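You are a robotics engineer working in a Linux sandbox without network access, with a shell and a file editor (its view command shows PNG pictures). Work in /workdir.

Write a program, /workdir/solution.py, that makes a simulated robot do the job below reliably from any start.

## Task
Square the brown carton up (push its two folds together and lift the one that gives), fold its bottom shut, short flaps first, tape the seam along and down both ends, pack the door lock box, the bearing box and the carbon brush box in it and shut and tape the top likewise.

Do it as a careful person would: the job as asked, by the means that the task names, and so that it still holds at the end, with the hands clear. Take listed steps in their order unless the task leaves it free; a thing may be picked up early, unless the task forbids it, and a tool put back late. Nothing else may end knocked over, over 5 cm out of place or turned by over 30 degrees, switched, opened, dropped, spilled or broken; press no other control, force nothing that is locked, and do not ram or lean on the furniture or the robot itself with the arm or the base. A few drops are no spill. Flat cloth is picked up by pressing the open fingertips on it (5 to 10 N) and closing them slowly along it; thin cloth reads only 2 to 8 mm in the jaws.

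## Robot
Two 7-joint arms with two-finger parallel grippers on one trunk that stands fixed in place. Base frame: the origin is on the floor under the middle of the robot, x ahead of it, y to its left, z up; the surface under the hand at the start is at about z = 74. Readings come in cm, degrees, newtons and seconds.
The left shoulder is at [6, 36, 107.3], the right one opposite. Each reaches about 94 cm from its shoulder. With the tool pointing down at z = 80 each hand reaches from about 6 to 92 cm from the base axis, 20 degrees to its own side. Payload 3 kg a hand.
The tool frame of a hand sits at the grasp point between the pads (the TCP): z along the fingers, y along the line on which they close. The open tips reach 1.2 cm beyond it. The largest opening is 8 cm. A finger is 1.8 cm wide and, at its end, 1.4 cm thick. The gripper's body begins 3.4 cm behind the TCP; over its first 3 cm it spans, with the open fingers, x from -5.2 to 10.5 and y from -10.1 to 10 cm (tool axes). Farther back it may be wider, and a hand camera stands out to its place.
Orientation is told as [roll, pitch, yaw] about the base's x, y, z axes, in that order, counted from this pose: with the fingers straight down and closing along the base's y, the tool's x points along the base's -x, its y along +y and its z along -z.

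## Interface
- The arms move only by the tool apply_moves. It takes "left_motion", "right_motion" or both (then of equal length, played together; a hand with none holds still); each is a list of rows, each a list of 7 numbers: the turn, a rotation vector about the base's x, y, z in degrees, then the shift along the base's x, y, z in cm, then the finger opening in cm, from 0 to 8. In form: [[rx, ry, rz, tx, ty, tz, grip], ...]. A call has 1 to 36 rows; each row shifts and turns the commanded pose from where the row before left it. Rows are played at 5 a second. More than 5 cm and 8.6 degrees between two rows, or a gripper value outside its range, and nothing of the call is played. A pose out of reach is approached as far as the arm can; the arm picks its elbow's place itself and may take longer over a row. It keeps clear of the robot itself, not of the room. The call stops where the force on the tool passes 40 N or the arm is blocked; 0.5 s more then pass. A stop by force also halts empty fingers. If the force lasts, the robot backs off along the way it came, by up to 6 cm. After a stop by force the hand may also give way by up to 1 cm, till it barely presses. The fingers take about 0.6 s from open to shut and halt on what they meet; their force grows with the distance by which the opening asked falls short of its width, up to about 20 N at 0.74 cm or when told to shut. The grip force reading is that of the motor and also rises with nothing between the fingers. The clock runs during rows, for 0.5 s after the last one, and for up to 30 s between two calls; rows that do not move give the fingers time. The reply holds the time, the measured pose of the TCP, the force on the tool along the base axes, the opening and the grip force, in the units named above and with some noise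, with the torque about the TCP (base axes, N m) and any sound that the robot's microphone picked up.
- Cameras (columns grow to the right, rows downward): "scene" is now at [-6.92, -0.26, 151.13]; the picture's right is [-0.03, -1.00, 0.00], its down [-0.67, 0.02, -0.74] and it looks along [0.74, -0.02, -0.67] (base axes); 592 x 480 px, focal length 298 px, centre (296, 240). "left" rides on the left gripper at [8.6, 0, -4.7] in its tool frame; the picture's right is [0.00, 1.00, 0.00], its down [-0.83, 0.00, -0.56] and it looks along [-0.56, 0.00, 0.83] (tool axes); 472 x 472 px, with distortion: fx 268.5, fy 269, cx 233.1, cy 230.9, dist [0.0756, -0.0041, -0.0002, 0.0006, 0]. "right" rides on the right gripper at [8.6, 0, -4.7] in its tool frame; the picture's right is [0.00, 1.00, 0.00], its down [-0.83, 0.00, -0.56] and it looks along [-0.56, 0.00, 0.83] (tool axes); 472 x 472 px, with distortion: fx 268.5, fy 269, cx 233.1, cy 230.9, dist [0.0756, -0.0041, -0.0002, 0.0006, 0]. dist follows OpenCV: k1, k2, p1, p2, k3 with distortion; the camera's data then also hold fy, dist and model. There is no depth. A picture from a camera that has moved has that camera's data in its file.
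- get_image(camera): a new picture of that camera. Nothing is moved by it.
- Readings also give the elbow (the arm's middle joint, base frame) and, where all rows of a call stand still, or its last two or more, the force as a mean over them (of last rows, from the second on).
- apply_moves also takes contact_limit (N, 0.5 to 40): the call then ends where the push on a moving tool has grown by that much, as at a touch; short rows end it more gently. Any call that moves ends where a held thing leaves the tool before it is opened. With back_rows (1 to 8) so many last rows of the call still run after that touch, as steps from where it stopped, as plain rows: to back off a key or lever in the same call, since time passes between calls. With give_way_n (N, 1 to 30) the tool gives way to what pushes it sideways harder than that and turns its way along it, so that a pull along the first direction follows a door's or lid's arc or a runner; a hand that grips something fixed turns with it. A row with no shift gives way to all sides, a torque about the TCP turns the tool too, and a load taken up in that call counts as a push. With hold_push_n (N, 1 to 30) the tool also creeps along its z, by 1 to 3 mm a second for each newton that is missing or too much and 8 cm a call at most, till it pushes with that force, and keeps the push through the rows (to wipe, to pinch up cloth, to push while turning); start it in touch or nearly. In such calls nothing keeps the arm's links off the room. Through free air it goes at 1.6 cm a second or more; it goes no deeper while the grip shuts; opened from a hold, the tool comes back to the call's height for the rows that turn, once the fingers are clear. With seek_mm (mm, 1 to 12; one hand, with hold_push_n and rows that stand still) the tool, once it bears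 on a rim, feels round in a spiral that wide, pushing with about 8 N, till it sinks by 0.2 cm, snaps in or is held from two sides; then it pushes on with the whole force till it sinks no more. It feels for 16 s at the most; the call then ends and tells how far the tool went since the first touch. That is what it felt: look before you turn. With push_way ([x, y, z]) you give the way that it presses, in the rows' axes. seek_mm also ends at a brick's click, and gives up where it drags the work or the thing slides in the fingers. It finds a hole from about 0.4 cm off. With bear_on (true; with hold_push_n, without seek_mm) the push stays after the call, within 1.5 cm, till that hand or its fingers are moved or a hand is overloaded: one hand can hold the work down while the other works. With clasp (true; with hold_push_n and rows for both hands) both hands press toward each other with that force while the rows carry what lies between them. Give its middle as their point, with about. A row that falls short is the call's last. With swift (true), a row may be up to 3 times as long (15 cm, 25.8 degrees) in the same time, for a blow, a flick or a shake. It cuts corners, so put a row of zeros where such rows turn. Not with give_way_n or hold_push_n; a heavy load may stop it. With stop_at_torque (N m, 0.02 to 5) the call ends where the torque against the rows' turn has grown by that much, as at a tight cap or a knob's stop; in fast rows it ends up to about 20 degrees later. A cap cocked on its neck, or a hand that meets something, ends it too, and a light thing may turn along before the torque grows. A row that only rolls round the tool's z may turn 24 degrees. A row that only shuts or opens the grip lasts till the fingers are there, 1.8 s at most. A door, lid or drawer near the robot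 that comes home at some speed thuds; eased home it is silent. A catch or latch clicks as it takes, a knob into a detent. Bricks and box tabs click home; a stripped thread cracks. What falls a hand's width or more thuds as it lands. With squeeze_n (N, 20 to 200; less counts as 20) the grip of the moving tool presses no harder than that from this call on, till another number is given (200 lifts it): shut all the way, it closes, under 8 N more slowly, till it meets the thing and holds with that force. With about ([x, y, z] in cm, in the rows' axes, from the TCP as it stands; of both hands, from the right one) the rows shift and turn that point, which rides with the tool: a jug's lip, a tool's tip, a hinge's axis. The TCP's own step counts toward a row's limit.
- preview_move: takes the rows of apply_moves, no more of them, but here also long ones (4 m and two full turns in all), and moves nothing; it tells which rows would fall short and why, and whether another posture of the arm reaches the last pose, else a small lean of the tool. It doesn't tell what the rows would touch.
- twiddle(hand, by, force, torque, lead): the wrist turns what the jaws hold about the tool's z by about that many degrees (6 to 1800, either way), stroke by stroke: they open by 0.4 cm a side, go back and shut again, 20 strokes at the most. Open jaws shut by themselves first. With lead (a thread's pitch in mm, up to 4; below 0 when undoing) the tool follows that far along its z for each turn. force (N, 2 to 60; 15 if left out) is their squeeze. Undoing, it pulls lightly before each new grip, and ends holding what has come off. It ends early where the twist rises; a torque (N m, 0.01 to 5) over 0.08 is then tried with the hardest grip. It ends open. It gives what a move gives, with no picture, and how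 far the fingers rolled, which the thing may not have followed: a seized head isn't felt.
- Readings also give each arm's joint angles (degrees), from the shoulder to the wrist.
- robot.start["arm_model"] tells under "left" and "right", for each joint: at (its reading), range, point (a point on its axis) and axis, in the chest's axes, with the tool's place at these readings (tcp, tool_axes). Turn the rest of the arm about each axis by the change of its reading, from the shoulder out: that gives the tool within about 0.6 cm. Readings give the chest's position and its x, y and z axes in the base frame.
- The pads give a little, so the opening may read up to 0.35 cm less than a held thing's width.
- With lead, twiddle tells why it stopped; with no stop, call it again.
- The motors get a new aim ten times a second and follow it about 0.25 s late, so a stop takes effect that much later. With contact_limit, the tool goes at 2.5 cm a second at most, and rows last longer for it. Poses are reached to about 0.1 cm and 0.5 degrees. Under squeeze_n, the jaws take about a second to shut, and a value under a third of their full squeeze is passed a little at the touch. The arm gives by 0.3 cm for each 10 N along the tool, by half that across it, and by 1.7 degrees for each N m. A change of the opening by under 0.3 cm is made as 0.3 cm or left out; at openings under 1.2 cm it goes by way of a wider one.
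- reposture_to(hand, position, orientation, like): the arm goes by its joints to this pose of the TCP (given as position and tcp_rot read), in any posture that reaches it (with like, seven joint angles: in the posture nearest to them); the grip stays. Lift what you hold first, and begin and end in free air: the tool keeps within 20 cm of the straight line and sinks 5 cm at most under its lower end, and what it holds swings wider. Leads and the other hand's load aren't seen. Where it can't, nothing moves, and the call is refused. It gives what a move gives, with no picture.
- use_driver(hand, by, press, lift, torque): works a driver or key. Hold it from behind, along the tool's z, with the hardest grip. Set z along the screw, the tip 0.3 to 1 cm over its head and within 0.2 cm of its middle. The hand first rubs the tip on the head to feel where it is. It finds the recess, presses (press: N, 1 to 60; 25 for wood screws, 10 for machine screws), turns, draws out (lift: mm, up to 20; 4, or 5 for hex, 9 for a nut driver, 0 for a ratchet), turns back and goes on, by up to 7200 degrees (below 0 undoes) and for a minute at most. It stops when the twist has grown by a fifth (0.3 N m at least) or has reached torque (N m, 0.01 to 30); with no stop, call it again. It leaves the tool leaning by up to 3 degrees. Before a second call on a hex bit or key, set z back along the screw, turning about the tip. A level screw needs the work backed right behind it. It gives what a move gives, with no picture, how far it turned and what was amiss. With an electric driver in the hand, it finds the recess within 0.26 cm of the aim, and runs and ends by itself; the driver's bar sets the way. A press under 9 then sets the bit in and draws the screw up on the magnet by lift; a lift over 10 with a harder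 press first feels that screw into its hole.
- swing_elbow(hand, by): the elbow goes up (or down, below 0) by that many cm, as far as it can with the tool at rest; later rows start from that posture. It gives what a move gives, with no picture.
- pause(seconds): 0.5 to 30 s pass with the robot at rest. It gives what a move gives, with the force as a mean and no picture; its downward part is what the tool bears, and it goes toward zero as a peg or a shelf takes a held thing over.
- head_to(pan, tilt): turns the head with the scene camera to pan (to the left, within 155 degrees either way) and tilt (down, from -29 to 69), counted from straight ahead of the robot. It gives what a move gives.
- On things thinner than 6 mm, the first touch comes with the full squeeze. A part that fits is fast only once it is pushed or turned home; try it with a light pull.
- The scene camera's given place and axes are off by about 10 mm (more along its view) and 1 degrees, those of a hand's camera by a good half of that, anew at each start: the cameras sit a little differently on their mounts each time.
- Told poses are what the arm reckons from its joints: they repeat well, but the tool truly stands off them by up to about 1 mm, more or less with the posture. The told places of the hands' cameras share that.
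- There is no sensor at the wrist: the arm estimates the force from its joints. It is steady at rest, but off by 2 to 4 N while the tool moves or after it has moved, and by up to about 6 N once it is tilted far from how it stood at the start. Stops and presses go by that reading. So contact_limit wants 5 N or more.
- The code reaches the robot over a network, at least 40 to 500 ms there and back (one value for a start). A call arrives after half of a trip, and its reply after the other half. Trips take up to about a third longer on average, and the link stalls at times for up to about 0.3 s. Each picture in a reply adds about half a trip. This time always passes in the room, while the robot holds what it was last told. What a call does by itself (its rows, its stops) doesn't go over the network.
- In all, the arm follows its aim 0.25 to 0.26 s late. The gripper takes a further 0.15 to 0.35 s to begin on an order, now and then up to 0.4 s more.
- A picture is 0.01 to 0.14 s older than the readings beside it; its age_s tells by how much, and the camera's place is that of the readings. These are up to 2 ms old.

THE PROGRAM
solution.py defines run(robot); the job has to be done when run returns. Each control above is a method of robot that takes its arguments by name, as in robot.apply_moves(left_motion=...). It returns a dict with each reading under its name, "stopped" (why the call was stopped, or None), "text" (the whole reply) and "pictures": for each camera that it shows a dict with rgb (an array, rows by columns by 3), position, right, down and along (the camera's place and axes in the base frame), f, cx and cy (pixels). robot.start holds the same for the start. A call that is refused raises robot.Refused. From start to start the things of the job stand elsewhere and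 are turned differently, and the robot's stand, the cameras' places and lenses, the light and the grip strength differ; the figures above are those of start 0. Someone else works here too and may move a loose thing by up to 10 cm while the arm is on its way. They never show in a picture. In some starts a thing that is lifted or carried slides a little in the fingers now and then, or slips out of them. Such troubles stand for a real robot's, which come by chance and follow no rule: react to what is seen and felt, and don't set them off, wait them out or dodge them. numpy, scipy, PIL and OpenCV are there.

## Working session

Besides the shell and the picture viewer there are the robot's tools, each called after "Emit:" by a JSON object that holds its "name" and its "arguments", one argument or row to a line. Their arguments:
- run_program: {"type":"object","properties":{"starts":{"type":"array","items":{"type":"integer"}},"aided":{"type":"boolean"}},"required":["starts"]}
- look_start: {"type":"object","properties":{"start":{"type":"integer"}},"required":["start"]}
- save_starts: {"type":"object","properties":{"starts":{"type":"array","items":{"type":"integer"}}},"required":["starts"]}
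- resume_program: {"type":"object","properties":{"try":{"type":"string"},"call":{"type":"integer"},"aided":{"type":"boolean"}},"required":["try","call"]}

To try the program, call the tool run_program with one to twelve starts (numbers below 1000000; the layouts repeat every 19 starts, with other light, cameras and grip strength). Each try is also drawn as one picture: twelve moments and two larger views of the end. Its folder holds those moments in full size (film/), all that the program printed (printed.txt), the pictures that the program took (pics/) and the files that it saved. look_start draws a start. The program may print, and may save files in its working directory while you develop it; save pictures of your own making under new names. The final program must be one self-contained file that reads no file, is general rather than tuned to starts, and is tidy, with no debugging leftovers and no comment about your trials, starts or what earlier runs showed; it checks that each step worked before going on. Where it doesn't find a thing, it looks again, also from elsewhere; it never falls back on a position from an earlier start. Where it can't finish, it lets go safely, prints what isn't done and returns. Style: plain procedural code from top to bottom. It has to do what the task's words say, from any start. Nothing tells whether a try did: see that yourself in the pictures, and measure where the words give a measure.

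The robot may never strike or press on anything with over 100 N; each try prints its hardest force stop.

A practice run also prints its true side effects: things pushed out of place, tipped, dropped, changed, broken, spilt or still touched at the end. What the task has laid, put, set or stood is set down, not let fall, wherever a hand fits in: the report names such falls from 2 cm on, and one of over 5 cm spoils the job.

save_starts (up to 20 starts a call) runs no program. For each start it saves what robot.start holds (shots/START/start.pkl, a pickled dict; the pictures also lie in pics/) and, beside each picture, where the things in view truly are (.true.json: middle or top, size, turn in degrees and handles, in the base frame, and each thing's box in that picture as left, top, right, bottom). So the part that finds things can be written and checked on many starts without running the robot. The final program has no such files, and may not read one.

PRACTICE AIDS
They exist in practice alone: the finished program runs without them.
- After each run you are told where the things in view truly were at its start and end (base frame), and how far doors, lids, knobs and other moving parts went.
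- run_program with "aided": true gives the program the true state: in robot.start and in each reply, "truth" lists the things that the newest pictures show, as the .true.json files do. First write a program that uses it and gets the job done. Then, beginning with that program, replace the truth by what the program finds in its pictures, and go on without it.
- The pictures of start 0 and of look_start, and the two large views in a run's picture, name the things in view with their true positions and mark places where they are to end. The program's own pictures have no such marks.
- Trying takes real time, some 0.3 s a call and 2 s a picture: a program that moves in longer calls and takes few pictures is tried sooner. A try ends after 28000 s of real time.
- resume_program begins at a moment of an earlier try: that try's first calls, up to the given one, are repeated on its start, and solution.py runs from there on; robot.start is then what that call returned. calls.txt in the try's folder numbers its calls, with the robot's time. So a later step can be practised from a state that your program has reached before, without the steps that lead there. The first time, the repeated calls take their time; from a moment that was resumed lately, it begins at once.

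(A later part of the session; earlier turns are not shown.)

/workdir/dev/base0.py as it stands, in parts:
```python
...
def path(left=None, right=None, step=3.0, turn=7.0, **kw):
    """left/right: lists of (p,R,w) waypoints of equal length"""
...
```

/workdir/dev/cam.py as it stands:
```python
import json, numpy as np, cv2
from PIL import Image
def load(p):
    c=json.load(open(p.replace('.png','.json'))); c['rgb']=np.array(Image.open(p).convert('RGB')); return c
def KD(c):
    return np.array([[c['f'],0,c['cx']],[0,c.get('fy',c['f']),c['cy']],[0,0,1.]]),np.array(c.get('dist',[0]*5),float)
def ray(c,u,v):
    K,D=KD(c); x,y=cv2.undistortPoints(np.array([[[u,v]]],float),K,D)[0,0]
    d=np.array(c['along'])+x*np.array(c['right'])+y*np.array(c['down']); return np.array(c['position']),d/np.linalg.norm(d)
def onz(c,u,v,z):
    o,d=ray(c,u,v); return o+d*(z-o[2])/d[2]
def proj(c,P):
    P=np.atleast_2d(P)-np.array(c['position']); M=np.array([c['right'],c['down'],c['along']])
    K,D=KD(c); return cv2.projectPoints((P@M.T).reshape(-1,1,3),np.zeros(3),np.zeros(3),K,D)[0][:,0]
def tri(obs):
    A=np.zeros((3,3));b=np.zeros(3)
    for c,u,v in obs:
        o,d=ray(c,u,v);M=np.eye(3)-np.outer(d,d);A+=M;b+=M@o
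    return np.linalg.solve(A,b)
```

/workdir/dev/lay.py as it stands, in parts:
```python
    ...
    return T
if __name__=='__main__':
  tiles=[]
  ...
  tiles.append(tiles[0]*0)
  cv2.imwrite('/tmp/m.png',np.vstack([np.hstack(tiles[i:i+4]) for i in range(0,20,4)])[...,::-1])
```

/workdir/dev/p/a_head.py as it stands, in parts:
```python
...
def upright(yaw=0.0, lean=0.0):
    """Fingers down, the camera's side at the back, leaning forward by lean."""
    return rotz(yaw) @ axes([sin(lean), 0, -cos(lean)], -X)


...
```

Emit:
{"name": "run_program", "arguments": {
  "starts": [0,13],
  "aided": true
}}

```text
start 0: the program ran to its end; ended at 353 s after 162 calls; force stops 0; side effects: none; picture: runs/033_start0/film.png
truly, at the start (base frame, cm): brown carton middle [72.6, -25.1, 74.2], turned -67.0 degrees; door lock box middle [61.1, -6.4, 76.0], turned 73.0 degrees; brown carton inside top [68.5, -26.8, 81.3], turned -67.0 degrees; bearing box middle [73.2, -2.5, 75.0], turned 52.0 degrees; carbon brush box middle [78.8, 14.0, 75.3], turned 53.0 degrees; brown carton left bottom flap middle [63.9, -25.5, 74.8], turned to 0.0 degrees (shut 90.0, open 0.0); brown carton front bottom flap middle [64.7, -28.4, 74.2], turned to 0.0 degrees (shut 90.0, open 0.0); brown carton back bottom flap middle [70.1, -41.3, 75.1], turned to 0.0 degrees (shut 90.0, open 0.0); brown carton left wall middle [71.5, -22.3, 74.8], turned to 2.0 degrees (shut 90.0, open 0.0); brown carton back wall middle [78.1, -37.9, 75.1], turned to 178.0 degrees (shut 90.0, open 0.0); brown carton left top flap middle [79.1, -19.1, 74.8], turned to 0.0 degrees (shut 90.0, open 0.0); brown carton front top flap middle [80.6, -21.7, 74.2], turned to 0.0 degrees (shut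 90.0, open 0.0); brown carton back top flap middle [86.0, -34.6, 75.1], turned to 0.0 degrees (shut 90.0, open 0.0); red tape gun middle [76.8, -58.2, 76.9], turned -11.0 degrees
truly, at the end (base frame, cm): brown carton middle [68.6, -29.7, 74.2], turned 179.0 degrees; door lock box middle [77.6, 19.0, 76.0], turned 90.0 degrees; bearing box middle [68.6, 17.1, 75.0], turned 0.0 degrees; brown carton back top flap middle [68.1, -38.3, 88.5], turned to 0.7 degrees (shut 90.0, open 0.0); brown carton back wall middle [68.3, -29.6, 88.5], turned to 91.3 degrees (shut 90.0, open 0.0); brown carton back bottom flap middle [68.4, -22.4, 85.7], turned to 52.2 degrees (shut 90.0, open 0.0); brown carton right bottom flap middle [61.9, -24.7, 81.4], turned to 87.8 degrees (shut 90.0, open 0.0); brown carton left top flap middle [78.5, -38.1, 81.4], turned to 0.0 degrees (shut 90.0, open 0.0); brown carton right top flap middle [58.1, -37.7, 81.3], turned to 0.0 degrees (shut 90.0, open 0.0); brown carton left bottom flap middle [75.1, -24.9, 81.3], turned to 87.8 degrees (shut 90.0, open 0.0); brown carton left wall middle [78.6, -29.8, 81.4], turned to 88.7 degrees (shut 90.0, open 0.0); brown carton right wall middle [58.2, -29.5, 81.4], turned to 88.7 degrees (shut 90.0, open 0.0); brown carton front bottom flap middle [68.7, -22.4, 77.0], turned to 51.8 degrees (shut 90.0, open 0.0); red tape gun middle [77.2, -58.2, 76.9], turned -11.0 degrees
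truly, parts that move: brown carton left bottom flap turns from 90 (shut) to 0 (open) degrees: 0 at the start, 0 to 166.7 on the way, 87.8 at the end; brown carton front bottom flap turns from 90 (shut) to 0 (open) degrees: 0 at the start, -0.4 to 90.3 on the way, 51.8 at the end; brown carton back bottom flap turns from 90 (shut) to 0 (open) degrees: 0 at the start, 0 to 90.4 on the way, 52.2 at the end; brown carton left wall turns from 90 (shut) to 0 (open) degrees: 2 at the start, 2 to 135 on the way, 88.7 at the end; brown carton back wall turns from 90 (shut) to 0 (open) degrees: 178 at the start, 45 to 178 on the way, 91.3 at the end; brown carton left top flap turns from 90 (shut) to 0 (open) degrees: 0 at the start, 0 to 0 on the way, 0 at the end; brown carton front top flap turns from 90 (shut) to 0 (open) degrees: 0 at the start, 0 to 1.8 on the way, 0.3 at the end; brown carton back top flap turns from 90 (shut) to 0 (open) degrees: 0 at the start, -0.6 to 1.1 on the way, 0.7 at the end
de t263 | l [68.1, -8.8, 92.8] F[-2, 3, 21] w8.0 q[-23, 83, 77, 89, -48, 37, -47] | r [67.6, -13.9, 110.0] F[2, 3, 2] w2.21 q[-29, 26, 36, 107, 81, 77, 26] 
corner t272 | l [68.1, -8.8, 92.8] F[-2, 3, 21] w8.0 q[-23, 83, 77, 89, -48, 37, -47] | r [44.1, -13.4, 104.5] F[-7, 4, 10] w2.21 q[-33, -7, 36, 152, 95, 91, -22] 
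    babof=90 batf=-0 baw=93 fbof=46 lbof=90 lw=87 rbof=90 rtf=-0 rw=87
near wall t275 | l [68.1, -8.8, 92.8] F[-2, 3, 22] w8.0 q[-23, 83, 77, 89, -48, 37, -47] | r [45.2, -13.5, 98.3] F[-1, 3, -5] w2.35 q[-32, 8, 36, 149, 92, 84, -30] 
cut t277 | l [68.4, -8.8, 92.8] F[3, 0, 21] w7.96 q[-23, 83, 77, 89, -48, 37, -47] | r [47.5, -13.4, 100.3] F[-9, 4, -6] w2.35 q[-32, 7, 36, 146, 91, 84, -16] 
   elbow left [3.4, 10.2, 33.3, 90.5, -1.5, 69.7, -18.9] [18.1, 30.71, 137.2] 297.3
== shut t297 [ 68.8 -15.   86.1] moved [-0.1  0. ] yaw -3.0 babof=53 batf=1 baw=89 fbof=48 ftf=0 lbof=88 ltf=0 lw=91 rbof=88 rw=91 q [3, 10, 33, 90, -2, 70, -19] [-33, -12, 34, 111, 17, 72, -59]
# 7 turn the carton over call 138 t 297.3
clasped t306 | l [69.7, -6.2, 86.0] F[0, 10, 0] w6.0 q[-3, 56, 38, 92, 104, 34, -38] | r [68.6, -23.8, 86.0] F[1, -8, -1] w5.98 q[-30, 41, 30, 114, 92, 54, -36] 
tipped t312 | l [70.5, -6.2, 91.7] F[-2, 8, 1] w5.98 q[6, 54, 22, 76, 61, 62, 92] | r [70.4, -23.8, 91.8] F[0, -6, -2] w6.0 q[-19, 46, 18, 88, 52, 82, 82] 
== on end t323 [ 70.5 -15.   84.4] moved [0. 0.] yaw 0.0 babof=52 batf=1 baw=90 fbof=48 ftf=0 lbof=87 ltf=0 lw=90 rbof=87 rtf=0 rw=90 q [9, 13, 27, 97, -2, 60, -20] [-22, -7, 26, 118, 14, 61, -57]
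clasped t332 | l [69.9, -6.2, 85.5] F[-1, 12, 2] w5.98 q[-1, 56, 35, 92, 115, 38, -55] | r [70.0, -23.8, 85.5] F[1, -6, -2] w6.0 q[-27, 44, 26, 110, 92, 60, -45] 
tipped t338 | l [69.8, -6.2, 91.6] F[-1, 11, 0] w5.98 q[6, 50, 23, 82, 63, 55, 81] | r [69.9, -23.9, 91.7] F[-1, -7, -1] w5.98 q[-17, 42, 15, 93, 56, 78, 70] 
== upright t350 [ 68.4 -29.6  81.4] moved [ -0.1 -14.6] yaw -1.0 babof=52 batf=1 baw=91 fbof=52 ftf=0 lbof=88 ltf=0 lw=89 rbof=88 rtf=0 rw=89 q [6, 10, 30, 101, -1, 60, -19] [-20, -10, 23, 121, 15, 62, -58]
# 8 bend the top flaps out call 160 t 349.6
NOT DONE: bend the top flaps out - a hand fell 12 cm short of its aim | line ['open_out:756', 'bend_flaps_out:652', 'travel:189', 'go:172']
trouble t353 | l [67.8, -18.5, 108.4] F[1, 3, 1] w7.98 q[33, 64, 22, 22, -5, 83, 36] | r [68.3, -39.3, 107.9] F[0, 0, 0] w8.0 q[-28, 15, 21, 99, 15, 69, -11] 
    babof=52 batf=1 baw=91 fbof=52 ftf=0 lbof=88 ltf=0 rbof=88 rtf=0 rw=89

start 13: the program ran to its end; ended at 498 s after 232 calls; force stops 1, the hardest at 48 N; side effects: wc carton left top is still touched; wc carton right top is still touched; picture: runs/033_start13/film.png
truly, at the start (base frame, cm): brown carton middle [68.4, -7.2, 74.2], turned -89.0 degrees; door lock box middle [60.4, 18.7, 76.0], turned -15.0 degrees; brown carton inside top [64.0, -7.3, 81.3], turned -89.0 degrees; bearing box middle [76.6, 14.8, 75.0], turned 44.0 degrees; carbon brush box middle [83.6, 31.3, 75.3], turned -51.0 degrees; brown carton back bottom flap middle [60.1, -21.4, 75.1], turned to 0.0 degrees (shut 90.0, open 0.0); brown carton back wall middle [68.7, -21.2, 75.1], turned to 178.0 degrees (shut 90.0, open 0.0); brown carton back top flap middle [77.4, -21.1, 75.1], turned to 0.0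 degrees (shut 90.0, open 0.0); brown carton front bottom flap middle [59.8, -7.4, 74.2], turned to 0.0 degrees (shut 90.0, open 0.0); brown carton left bottom flap middle [60.1, -4.4, 74.8], turned to 0.0 degrees (shut 90.0, open 0.0); brown carton left wall middle [68.4, -4.2, 74.8], turned to 2.0 degrees (shut 90.0, open 0.0); brown carton front top flap middle [77.1, -7.1, 74.2], turned to 0.0 degrees (shut 90.0, open 0.0); brown carton left top flap middle [76.6, -4.1, 74.8], turned to 0.0 degrees (shut 90.0, open 0.0); red tape gun middle [78.4, -40.1, 76.9], turned 24.0 degrees
truly, at the end (base frame, cm): brown carton middle [71.2, -5.0, 79.2], turned -95.0 degrees; door lock box middle [64.7, -5.1, 76.4], turned -4.0 degrees; brown carton inside top [64.0, -4.4, 74.8], turned -95.0 degrees; bearing box middle [64.6, -5.1, 79.4], turned -4.0 degrees; carbon brush box middle [64.7, -5.2, 81.7], turned -4.0 degrees; brown carton right top flap middle [63.3, -12.7, 86.8], turned to 36.7 degrees (shut 90.0, open 0.0); brown carton left top flap middle [64.9, 7.7, 86.7], turned to -38.3 degrees (shut 90.0, open 0.0); brown carton right wall middle [63.1, -14.8, 79.2], turned to 87.8 degrees (shut 90.0, open 0.0); brown carton right bottom flap middle [63.3, -11.3, 74.6], turned to 89.8 degrees (shut 90.0, open 0.0); brown carton left wall middle [64.8, 5.5, 79.2], turned to 87.8 degrees (shut 90.0, open 0.0); brown carton front top flap middle [73.9, -5.2, 86.6], turned to -49.8 degrees (shut 90.0, open 0.0); brown carton back wall middle [56.8, -4.3, 79.2], turned to 92.2 degrees (shut 90.0, open 0.0); brown carton back top flap middle [54.2, -4.1, 86.7], turned to -48.5 degrees (shut 90.0, open 0.0); brown carton back bottom flap middle [60.4, -4.6, 74.2], turned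 to 90.0 degrees (shut 90.0, open 0.0); brown carton front bottom flap middle [67.6, -4.7, 74.2], turned to 90.2 degrees (shut 90.0, open 0.0); brown carton left bottom flap middle [64.7, 1.9, 74.6], turned to 89.8 degrees (shut 90.0, open 0.0)
truly, parts that move: brown carton back bottom flap turns from 90 (shut) to 0 (open) degrees: 0 at the start, 0 to 90.3 on the way, 90 at the end; brown carton back wall turns from 90 (shut) to 0 (open) degrees: 178 at the start, 45 to 178 on the way, 92.2 at the end; brown carton back top flap turns from 90 (shut) to 0 (open) degrees: 0 at the start, -97.1 to 0.8 on the way, -48.5 at the end; brown carton front bottom flap turns from 90 (shut) to 0 (open) degrees: 0 at the start, -0.4 to 90.3 on the way, 90.2 at the end; brown carton left bottom flap turns from 90 (shut) to 0 (open) degrees: 0 at the start, 0 to 165.4 on the way, 89.8 at the end; brown carton left wall turns from 90 (shut) to 0 (open) degrees: 2 at the start, 2 to 135 on the way, 87.8 at the end; brown carton front top flap turns from 90 (shut) to 0 (open) degrees: 0 at the start, -99.9 to 0.8 on the way, -49.8 at the end; brown carton left top flap turns from 90 (shut) to 0 (open) degrees: 0 at the start, -99.3 to 0 on the way, -38.3 at the end
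 91.6] F[3, -11, 0] w5.99 q[30, 38, -23, 102, 85, 81, 66] 
   elbow left [-8.6, -13.4, 27.6, 124.3, 15.4, 59.0, -43.3] [6.39, 32.22, 139.7] 361.4
== upright t361 [64.   1.4 79.2] moved [ 0.1 -0.1] yaw 0.0 babof=90 batf=1 baw=92 fbof=90 ftf=0 lbof=90 ltf=0 lw=88 rbof=90 rtf=0 rw=88 q [-9, -13, 28, 124, 15, 59, -43] [38, -10, -13, 123, 4, 56, -32]
# 8 bend the top flaps out call 163 t 361.4
== long out t376 [64.  -0.1 79.2] moved [ 0.  -1.5] yaw 0.0 babof=90 batf=-49 baw=92 fbof=90 ftf=-50 lbof=90 ltf=0 lw=88 rbof=90 rtf=0 rw=88 q [-7, -13, 26, 124, 15, 59, -43] [38, -11, -13, 123, 4, 56, -32]
== long out spun t395 [64.2  1.6 79.2] moved [0.4 0.1] yaw -2.0 babof=90 batf=-48 baw=92 fbof=90 ftf=-50 lbof=90 ltf=0 lw=88 rbof=90 rtf=-0 rw=88 q [-8, -14, 27, 125, 15, 58, -43] [60, -12, -33, 123, -2, 56, -28]
== open t410 [64.2  1.5 79.2] moved [-0. -0.] yaw -3.0 babof=90 batf=-48 baw=92 fbof=90 ftf=-50 lbof=90 ltf=-50 lw=88 rbof=90 rtf=-49 rw=88 q [-8, -13, 27, 124, 15, 58, -43] [59, -11, -33, 122, 0, 57, -29]
# 9 pack the boxes call 185 t 410.0
door lock box [58.9, 44.3, 76.0] 0.0 0
packed? [('door lock box', [64.9, 1.5, 76.4], -2.0, 0), ('bearing box', [64.0, 33.6, 75.0], 0.0, 0), ('carbon brush box', [55.9, 34.5, 75.3], -90.0, 0)] (array([64.2 ,  1.55,  0.  ]), -3.0)
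bearing box [64.0, 33.6, 75.0] 0.0 0
packed? [('door lock box', [64.9, 1.5, 76.4], -2.0, 0), ('bearing box', [64.9, 1.5, 79.4], -3.0, 0), ('carbon brush box', [55.9, 34.5, 75.3], -90.0, 0)] (array([64.2 ,  1.55,  0.  ]), -3.0)
carbon brush box [55.9, 34.5, 75.3] -90.0 0
packed? [('door lock box', [64.9, 1.5, 76.4], -2.0, 0), ('bearing box', [64.9, 1.5, 79.4], -3.0, 0), ('carbon brush box', [65.0, 1.4, 81.7], -3.0, 0)] (array([64.2 ,  1.55,  0.  ]), -3.0)
== open t487 [64.2  1.5 79.2] moved [-0.  0.] yaw -3.0 babof=90 batf=-49 baw=92 fbof=90 ftf=-50 lbof=90 ltf=-50 lw=88 rbof=90 rtf=-49 rw=88 q [-1, -12, 20, 124, 13, 58, -42] [57, -11, -31, 122, 0, 57, -29]
# 10 fold the top shut call 228 t 486.9
NOT DONE: fold the top shut - stopped in row 21 (left hand): the force on the tool passed its limit at 48 N (the readings are from after the stop); the commanded pose is now the measured one | line ['fold_shut:727', 'fold_short_flaps:630', 'go_both:177', 'go:170']
trouble t497 | l [65.4, 14.8, 86.5] F[1, 3, 4] w7.99 q[4, 29, 13, 114, 30, 35, -12] | r [63.8, -11.7, 85.8] F[0, 0, 3] w7.99 q[57, 36, -39, 112, 58, 46, -16] 
    babof=90 batf=-48 baw=92 fbof=90 ftf=-50 lbof=90 ltf=-39 lw=88 rbof=90 rtf=37 rw=88
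```

```bash
cd /workdir; ls runs | tail -2
```

```text
033_start0
033_start13
```

```bash
cd /workdir; for s in 0 13; do echo "--- $s"; sed -E 's/ q\[[^]]*\]//g; s/ q \[.*$//' runs/033_start$s/printed.txt | awk '/^# 3/{f=1} /^# 8/{f=0} f' | grep -v elbow | cut -c1-170; done
```

```text
--- 0
# 3 square the carton up call 47 t 80.2
squeezed t92 | l [69.1, -4.6, 75.5] F[-2, 32, 4] w0.0 | r [69.3, -40.2, 76.7] F[0, -29, 0] w0.0 
lifted t97 | l [68.8, -4.3, 75.4] F[0, 9, -1] w0.0 | r [69.4, -35.2, 85.9] F[1, -9, 4] w0.0 
released t102 | l [68.6, -1.4, 89.5] F[0, 2, -1] w0.0 | r [69.5, -43.2, 89.2] F[0, -1, -3] w0.0 
80 t118 | l [68.8, -3.7, 76.1] F[-4, 15, 4] w0.0 | r [69.4, -24.8, 88.9] F[-6, -7, 24] w4.9 
alone t121 | l [68.5, 6.9, 97.6] F[-2, 2, 1] w0.0 | r [69.4, -24.7, 88.9] F[-5, -4, 25] w4.9 
    babof=0 batf=0 baw=94 fbof=0 ftf=0 lbof=0 ltf=0 lw=86 rbof=-0 rw=86
100 t123 | l [68.5, 6.9, 97.6] F[-2, 2, 1] w0.0 | r [69.3, -20.2, 88.4] F[1, 1, 16] w4.83 
    babof=0 batf=0 baw=74 fbof=0 ftf=0 lbof=0 ltf=0 lw=106 rbof=-0
over t127 | l [68.5, 6.9, 97.6] F[-2, 2, 1] w0.0 | r [69.2, -12.6, 85.0] F[0, -8, 21] w4.49 
    babof=0 batf=0 baw=45 fbof=0 ftf=0 lbof=0 ltf=0 lw=135 rbof=-0 rtf=-0 rw=135
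== lying t142 [ 69.1 -14.6  81.3] moved [0.2 0.8] yaw 1.0 babof=0 batf=0 baw=98 fbof=0 lbof=0 ltf=0 lw=82 rbof=-0 rtf=-0 rw=82
# 4 stand it bottom up call 68 t 141.5
clasped t150 | l [69.1, -2.8, 83.8] F[-2, 13, 1] w5.98 | r [69.6, -26.5, 83.8] F[2, -9, 1] w6.0 
tipped t156 | l [71.1, -3.2, 91.7] F[-2, 12, -1] w5.98 | r [71.0, -26.9, 91.8] F[0, -8, -2] w5.98 
== open t168 [ 68.5 -15.   86.1] moved [ 0.  -0.1] yaw 0.0 babof=0 baw=90 fbof=0 lbof=0 ltf=0 lw=90 rbof=-0 rtf=-0 rw=90
# 5 fold the bottom shut call 79 t 168.3
short in t178 | l [68.5, -1.9, 88.6] F[1, -2, 4] w8.0 | r [68.5, -28.3, 88.6] F[2, 3, 3] w8.0 
== short in t185 [ 68.5 -15.   86.1] moved [0. 0.] yaw 0.0 babof=0 baw=90 fbof=0 lbof=87 ltf=0 lw=90 rbof=87 rtf=-0 rw=90
== spun t202 [ 68.8 -15.   86.1] moved [ 0.3 -0.1] yaw 0.0 babof=0 baw=93 fbof=-0 ftf=1 lbof=87 lw=87 rbof=87 rw=87
long in t210 | l [68.9, -7.3, 90.6] F[2, 1, 11] w8.0 | r [69.0, -22.8, 90.5] F[4, 1, 8] w8.0 
== roof t216 [ 68.9 -15.1  86.1] moved [ 0.1 -0.1] yaw -1.0 babof=39 batf=-0 baw=92 fbof=40 ftf=2 lbof=88 lw=88 rbof=88 rw=88
# 6 tape the bottom call 101 t 216.3
straddled t224 | l [62.4, -15.1, 92.9] F[1, 0, 17] w6.76 | r [59.1, -29.0, 120.8] F[1, -1, -1] w8.0 
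== shut t225 [ 68.9 -15.   86.1] moved [0.  0.2] yaw -1.0 babof=90 batf=1 baw=92 fbof=90 ftf=0 lbof=90 ltf=0 lw=88 rbof=90 rtf=-0 rw=88
gun (array([ 72.99343766, -59.20669217,   0.        ]), -11.0) 0
gun up t242 | l [62.4, -15.1, 92.9] F[-1, 0, 16] w6.81 | r [68.7, -38.9, 114.7] F[1, 1, -6] w2.21 
    babof=90 batf=1 baw=92 fbof=90 lbof=90 ltf=0 lw=88 rbof=90 rtf=-0 rw=88
far wall t248 | l [62.4, -15.1, 92.9] F[-1, 1, 17] w6.83 | r [80.1, -14.1, 104.8] F[6, 2, -6] w2.23 
    babof=90 batf=1 baw=92 fbof=90 lbof=90 lw=88 rbof=90 rtf=-0 rw=88
third t256 | l [62.4, -15.1, 92.9] F[-1, 1, 17] w6.83 | r [67.5, -13.8, 110.0] F[2, 3, 1] w2.21 
    babof=90 batf=1 baw=92 fbof=90 lbof=90 lw=88 rbof=90 rtf=-0 rw=88
beside t263 | l [68.1, -8.8, 92.8] F[-2, 3, 21] w8.0 | r [67.6, -13.9, 110.0] F[2, 3, 2] w2.21 
corner t272 | l [68.1, -8.8, 92.8] F[-2, 3, 21] w8.0 | r [44.1, -13.4, 104.5] F[-7, 4, 10] w2.21 
    babof=90 batf=-0 baw=93 fbof=46 lbof=90 lw=87 rbof=90 rtf=-0 rw=87
near wall t275 | l [68.1, -8.8, 92.8] F[-2, 3, 22] w8.0 | r [45.2, -13.5, 98.3] F[-1, 3, -5] w2.35 
cut t277 | l [68.4, -8.8, 92.8] F[3, 0, 21] w7.96 | r [47.5, -13.4, 100.3] F[-9, 4, -6] w2.35 
== shut t297 [ 68.8 -15.   86.1] moved [-0.1  0. ] yaw -3.0 babof=53 batf=1 baw=89 fbof=48 ftf=0 lbof=88 ltf=0 lw=91 rbof=88 rw=91
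# 7 turn the carton over call 138 t 297.3
clasped t306 | l [69.7, -6.2, 86.0] F[0, 10, 0] w6.0 | r [68.6, -23.8, 86.0] F[1, -8, -1] w5.98 
tipped t312 | l [70.5, -6.2, 91.7] F[-2, 8, 1] w5.98 | r [70.4, -23.8, 91.8] F[0, -6, -2] w6.0 
== on end t323 [ 70.5 -15.   84.4] moved [0. 0.] yaw 0.0 babof=52 batf=1 baw=90 fbof=48 ftf=0 lbof=87 ltf=0 lw=90 rbof=87 rtf=0 rw=90
clasped t332 | l [69.9, -6.2, 85.5] F[-1, 12, 2] w5.98 | r [70.0, -23.8, 85.5] F[1, -6, -2] w6.0 
tipped t338 | l [69.8, -6.2, 91.6] F[-1, 11, 0] w5.98 | r [69.9, -23.9, 91.7] F[-1, -7, -1] w5.98 
== upright t350 [ 68.4 -29.6  81.4] moved [ -0.1 -14.6] yaw -1.0 babof=52 batf=1 baw=91 fbof=52 ftf=0 lbof=88 ltf=0 lw=89 rbof=88 rtf=0 rw=89
--- 13
# 3 square the carton up call 47 t 79.1
squeezed t91 | l [65.2, 12.0, 75.5] F[0, 29, 3] w0.0 | r [63.8, -23.7, 76.6] F[0, -29, 1] w0.0 
lifted t96 | l [65.0, 12.2, 75.4] F[1, 8, 0] w0.0 | r [63.9, -18.8, 86.0] F[1, -8, 4] w0.0 
released t101 | l [65.1, 15.1, 89.4] F[0, 0, 2] w0.0 | r [63.6, -26.8, 89.3] F[1, 0, -1] w0.0 
80 t118 | l [65.1, 12.9, 76.0] F[2, 12, 3] w0.0 | r [64.3, -8.4, 88.9] F[-4, -10, 24] w4.77 
alone t120 | l [65.4, 23.3, 97.5] F[2, 1, 3] w0.0 | r [64.4, -8.2, 88.9] F[-3, -6, 24] w4.82 
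    babof=0 batf=0 baw=94 fbof=0 ftf=0 lbof=0 ltf=0 lw=86 rbof=-0
100 t123 | l [65.5, 23.3, 97.5] F[2, 1, 3] w0.0 | r [64.5, -3.9, 88.4] F[2, 0, 15] w4.68 
    babof=0 batf=0 baw=74 fbof=0 ftf=0 lbof=0 ltf=0 lw=106 rbof=-0 rw=106
over t127 | l [65.4, 23.3, 97.5] F[3, 1, 2] w0.0 | r [64.9, 3.8, 85.1] F[-2, -8, 21] w4.52 
    babof=0 batf=0 baw=45 fbof=0 ftf=0 lbof=0 ltf=0 lw=135 rbof=-0 rtf=-0 rw=135
== lying t140 [64.6  2.2 81.3] moved [0.  1.2] yaw -2.0 babof=0 batf=0 baw=98 fbof=0 lbof=0 ltf=0 lw=82 rbof=-0 rtf=-0 rw=82
# 4 stand it bottom up call 68 t 140.4
clasped t150 | l [65.2, 14.1, 83.8] F[1, 12, 2] w5.99 | r [64.4, -9.5, 83.8] F[3, -14, 3] w6.02 
tipped t156 | l [66.4, 13.4, 91.8] F[2, 13, 1] w6.01 | r [66.4, -10.3, 91.6] F[2, -11, -1] w5.99 
== open t169 [63.8  1.5 86.1] moved [-0.1  0. ] yaw 0.0 babof=0 baw=90 fbof=0 lbof=0 ltf=0 lw=90 rbof=-0 rtf=-0 rw=90
# 5 fold the bottom shut call 80 t 169.2
short in t179 | l [63.8, 14.7, 88.5] F[0, -3, 2] w7.99 | r [63.8, -11.6, 88.5] F[1, 4, 4] w7.99 
== short in t186 [63.8  1.5 86.1] moved [ 0. -0.] yaw 1.0 babof=0 baw=92 fbof=0 lbof=86 ltf=0 lw=88 rbof=87 rtf=-0 rw=88
== spun t204 [64.1  1.5 86.1] moved [0.2 0.1] yaw 0.0 babof=0 batf=0 baw=93 fbof=-0 ftf=0 lbof=86 lw=87 rbof=87 rw=87
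long in t212 | l [64.1, 9.3, 90.4] F[0, 2, 9] w7.99 | r [64.2, -6.2, 90.4] F[4, -1, 8] w7.99 
== roof t219 [64.1  1.5 86.1] moved [ 0.  -0.1] yaw 0.0 babof=41 batf=-0 baw=92 fbof=40 ftf=1 lbof=88 lw=88 rbof=88 rw=88
# 6 tape the bottom call 102 t 218.6
straddled t226 | l [57.5, 1.4, 92.8] F[0, 1, 20] w6.79 | r [54.2, -12.4, 120.8] F[1, -1, 1] w7.99 
== shut t228 [64.1  1.5 86.1] moved [0.  0.1] yaw 0.0 babof=90 batf=0 baw=92 fbof=90 ftf=0 lbof=90 ltf=0 lw=88 rbof=90 rtf=-0 rw=88
gun up t246 | l [57.5, 1.4, 92.8] F[0, 1, 20] w6.85 | r [64.2, -22.4, 114.7] F[4, -4, -3] w2.18 
    babof=90 batf=0 baw=92 fbof=90 ftf=1 lbof=90 ltf=0 lw=88 rbof=90 rw=88
far wall t252 | l [57.5, 1.4, 92.8] F[-1, 1, 21] w6.86 | r [75.1, 2.6, 104.8] F[8, -4, -5] w2.2 rip
    babof=90 batf=0 baw=92 fbof=90 ftf=1 lbof=90 ltf=0 lw=88 rbof=90 rw=88
third t260 | l [57.5, 1.4, 92.8] F[-1, 1, 20] w6.86 | r [62.6, 2.7, 109.9] F[5, -4, 3] w2.21 rip, rip, rip, rip
    babof=90 batf=0 baw=92 fbof=90 ftf=1 lbof=90 ltf=0 lw=88 rbof=90 rw=88
beside t268 | l [63.1, 7.7, 92.8] F[-1, 3, 20] w7.99 | r [62.6, 2.7, 109.9] F[4, -3, 4] w2.2 
corner t277 | l [63.1, 7.7, 92.8] F[-1, 3, 20] w7.99 | r [39.4, 2.7, 104.1] F[4, -3, -3] w2.2 rip, rip, rip, rip
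    babof=90 batf=0 baw=92 fbof=90 lbof=90 lw=88 rbof=90 rtf=-0 rw=88
near wall t280 | l [63.1, 7.7, 92.8] F[-1, 2, 20] w7.99 | r [40.2, 2.7, 98.2] F[-3, -4, -1] w2.21 rip
cut t282 | l [63.1, 7.7, 92.8] F[-1, 2, 20] w7.99 | r [42.7, 2.7, 100.3] F[-1, -3, -4] w2.23 
== shut t303 [64.1  1.6 86.1] moved [-0.   0.1] yaw -1.0 babof=90 batf=1 baw=92 fbof=90 ftf=0 lbof=90 lw=88 rbof=90 rw=88
# 7 turn the carton over call 139 t 303.4
clasped t312 | l [64.7, 10.4, 86.0] F[1, 10, 2] w6.01 | r [64.3, -7.2, 85.9] F[4, -12, 4] w6.01 
tipped t318 | l [66.0, 10.3, 91.8] F[2, 10, 0] w6.01 | r [65.9, -7.3, 91.7] F[1, -9, 0] w5.99 
== on end t331 [66.   1.4 84.4] moved [ 0.1 -0. ] yaw -1.602261346271007 babof=90 batf=1 baw=92 fbof=90 ftf=0 lbof=90 ltf=0 lw=88 rbof=90 rtf=0 rw=88
clasped t341 | l [65.5, 10.2, 85.5] F[-1, 14, 4] w5.96 | r [65.4, -7.5, 85.6] F[3, -14, 6] w6.06 
tipped t347 | l [65.0, 10.2, 91.8] F[0, 12, 0] w6.02 | r [65.4, -7.5, 91.6] F[3, -11, 0] w5.99 
== upright t361 [64.   1.4 79.2] moved [ 0.1 -0.1] yaw 0.0 babof=90 batf=1 baw=92 fbof=90 ftf=0 lbof=90 ltf=0 lw=88 rbof=90 rtf=0 rw=88
```

View /workdir/runs/033_start0/film.png

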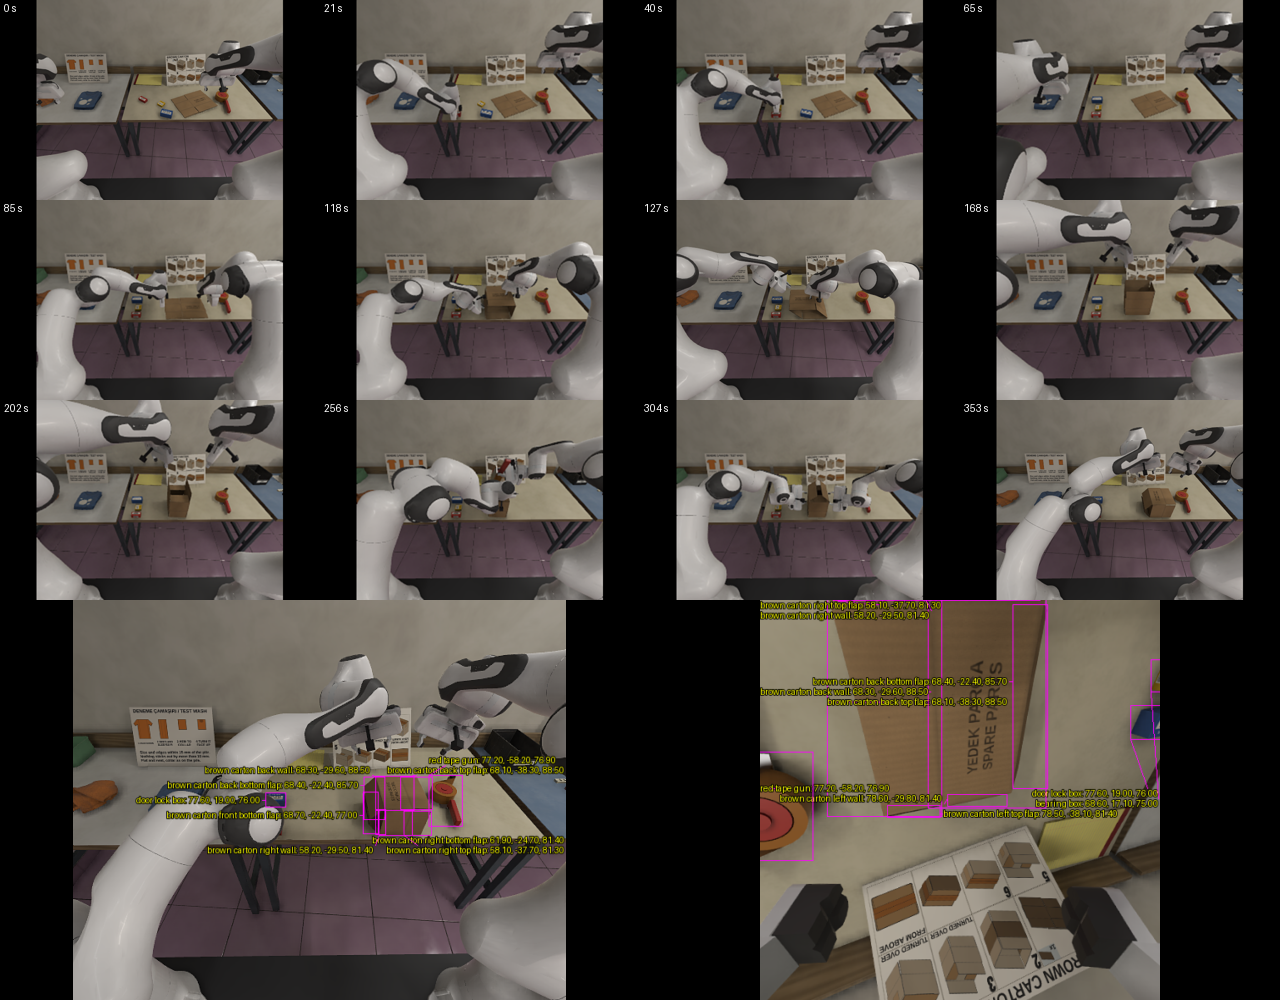

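```bash
cd /workdir; cat > dev/lg.py <<'EOF'
import pickle,glob,cv2,numpy as np,sys
def loadall(p):
    out=[]
    with open(p,'rb') as f:
        while True:
            try: out.append(pickle.load(f))
            except EOFError: return out
def log(d):
    L=loadall(glob.glob('/workdir/runs/'+d+'*')[0]+'/log.pkl')
    for e in L: e['pic']['rgb']=cv2.imdecode(e['pic']['rgb'],1)
    return L
def sheet(ims,cols,out='/tmp/m.png',scale=1,labels=None):
    ims=[cv2.resize(np.ascontiguousarray(i),None,fx=scale,fy=scale,interpolation=cv2.INTER_AREA if scale<1 else cv2.INTER_CUBIC) for i in ims]
    h=max(i.shape[0] for i in ims);w=max(i.shape[1] for i in ims)
    W=np.zeros((h*((len(ims)+cols-1)//cols),w*cols,3),np.uint8)
    for k,i in enumerate(ims):
        if labels: cv2.putText(i,str(labels[k]),(3,14),0,0.45,(255,255,0),1)
        W[k//cols*h:k//cols*h+i.shape[0],k%cols*w:k%cols*w+i.shape[1]]=i
    cv2.imwrite(out,W[...,::-1])
if __name__=='__main__':
    ims=[];lab=[]
    for d in sys.argv[4:]:
        for i,e in enumerate(log(d)):
            if any(k in e['tag']+' '+e.get('shape','')+' '+e['cam'] for k in sys.argv[3].split(',')): ims.append(e['pic']['rgb']);lab.append(f"{d} {i} {e['tag']} {e.get('shape','')}")
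    sheet(ims,int(sys.argv[1]),scale=float(sys.argv[2]),labels=lab)
EOF
python3 dev/lg.py 4 0.9 'gun up,far wall,third,corner' 033_start0 033_start13
```

```text
(no output)
```

View /tmp/m.png

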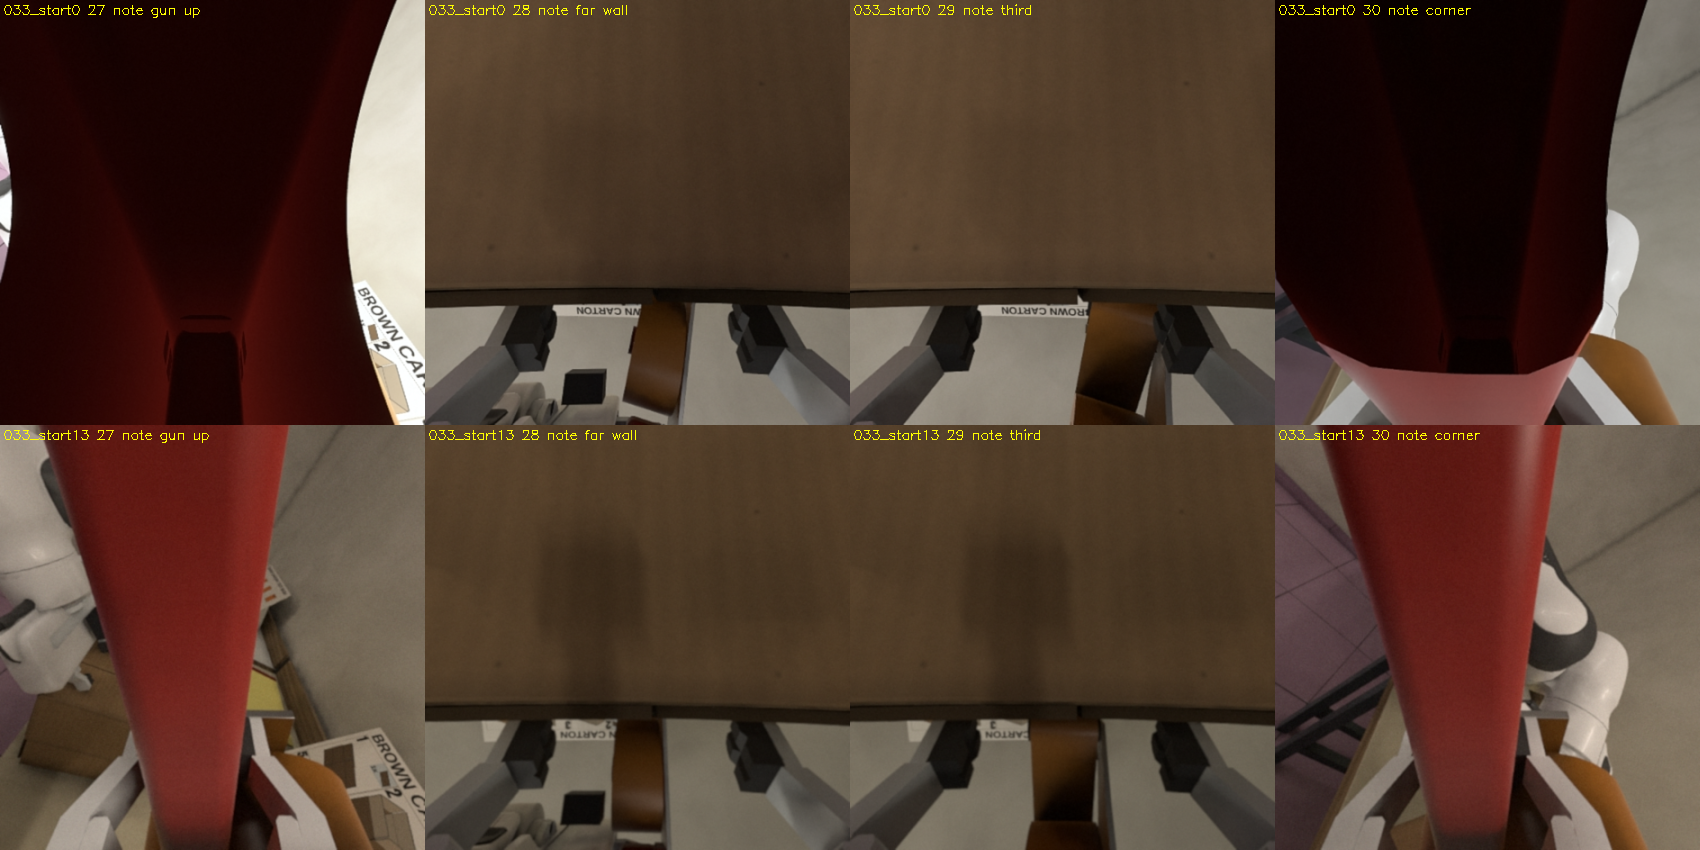

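```bash
cd /workdir; python3 - <<'EOF'
import sys; sys.path.insert(0,'dev')
from lg import *
exec(open('dev/p/a_head.py').read())
import cam
for d in ('033_start0','033_start13'):
    for i,e in enumerate(log(d)):
        if 'red tape gun' in e['truth'] and (e['tag'].startswith('note') or 'gun' in e['tag']): 
            g=e['truth']['red tape gun']; r=e['reply']
            R=Rotation.from_euler('xyz',r['right_tcp_rot'],degrees=True).as_matrix()@upright()
            print(d,i,e['tag'],g,'| in tool',((np.array(g['centre'])-r['right_position'])@R).round(2),((np.array(g['handles'][0])-r['right_position'])@R).round(2) if 'handles' in g else None)
L=log('033_start13')
sheet([e['pic']['rgb'] for e in L if e['tag']=='carton' and e['cam']!='scene'][:20],5,scale=0.7,labels=[f"{i} {e['shape']}" for i,e in enumerate(L) if e['tag']=='carton' and e['cam']!='scene'])
EOF
```

```text
Traceback (most recent call last):
  File "<stdin>", line 9, in <module>
KeyError: 'right_tcp_rot'
```

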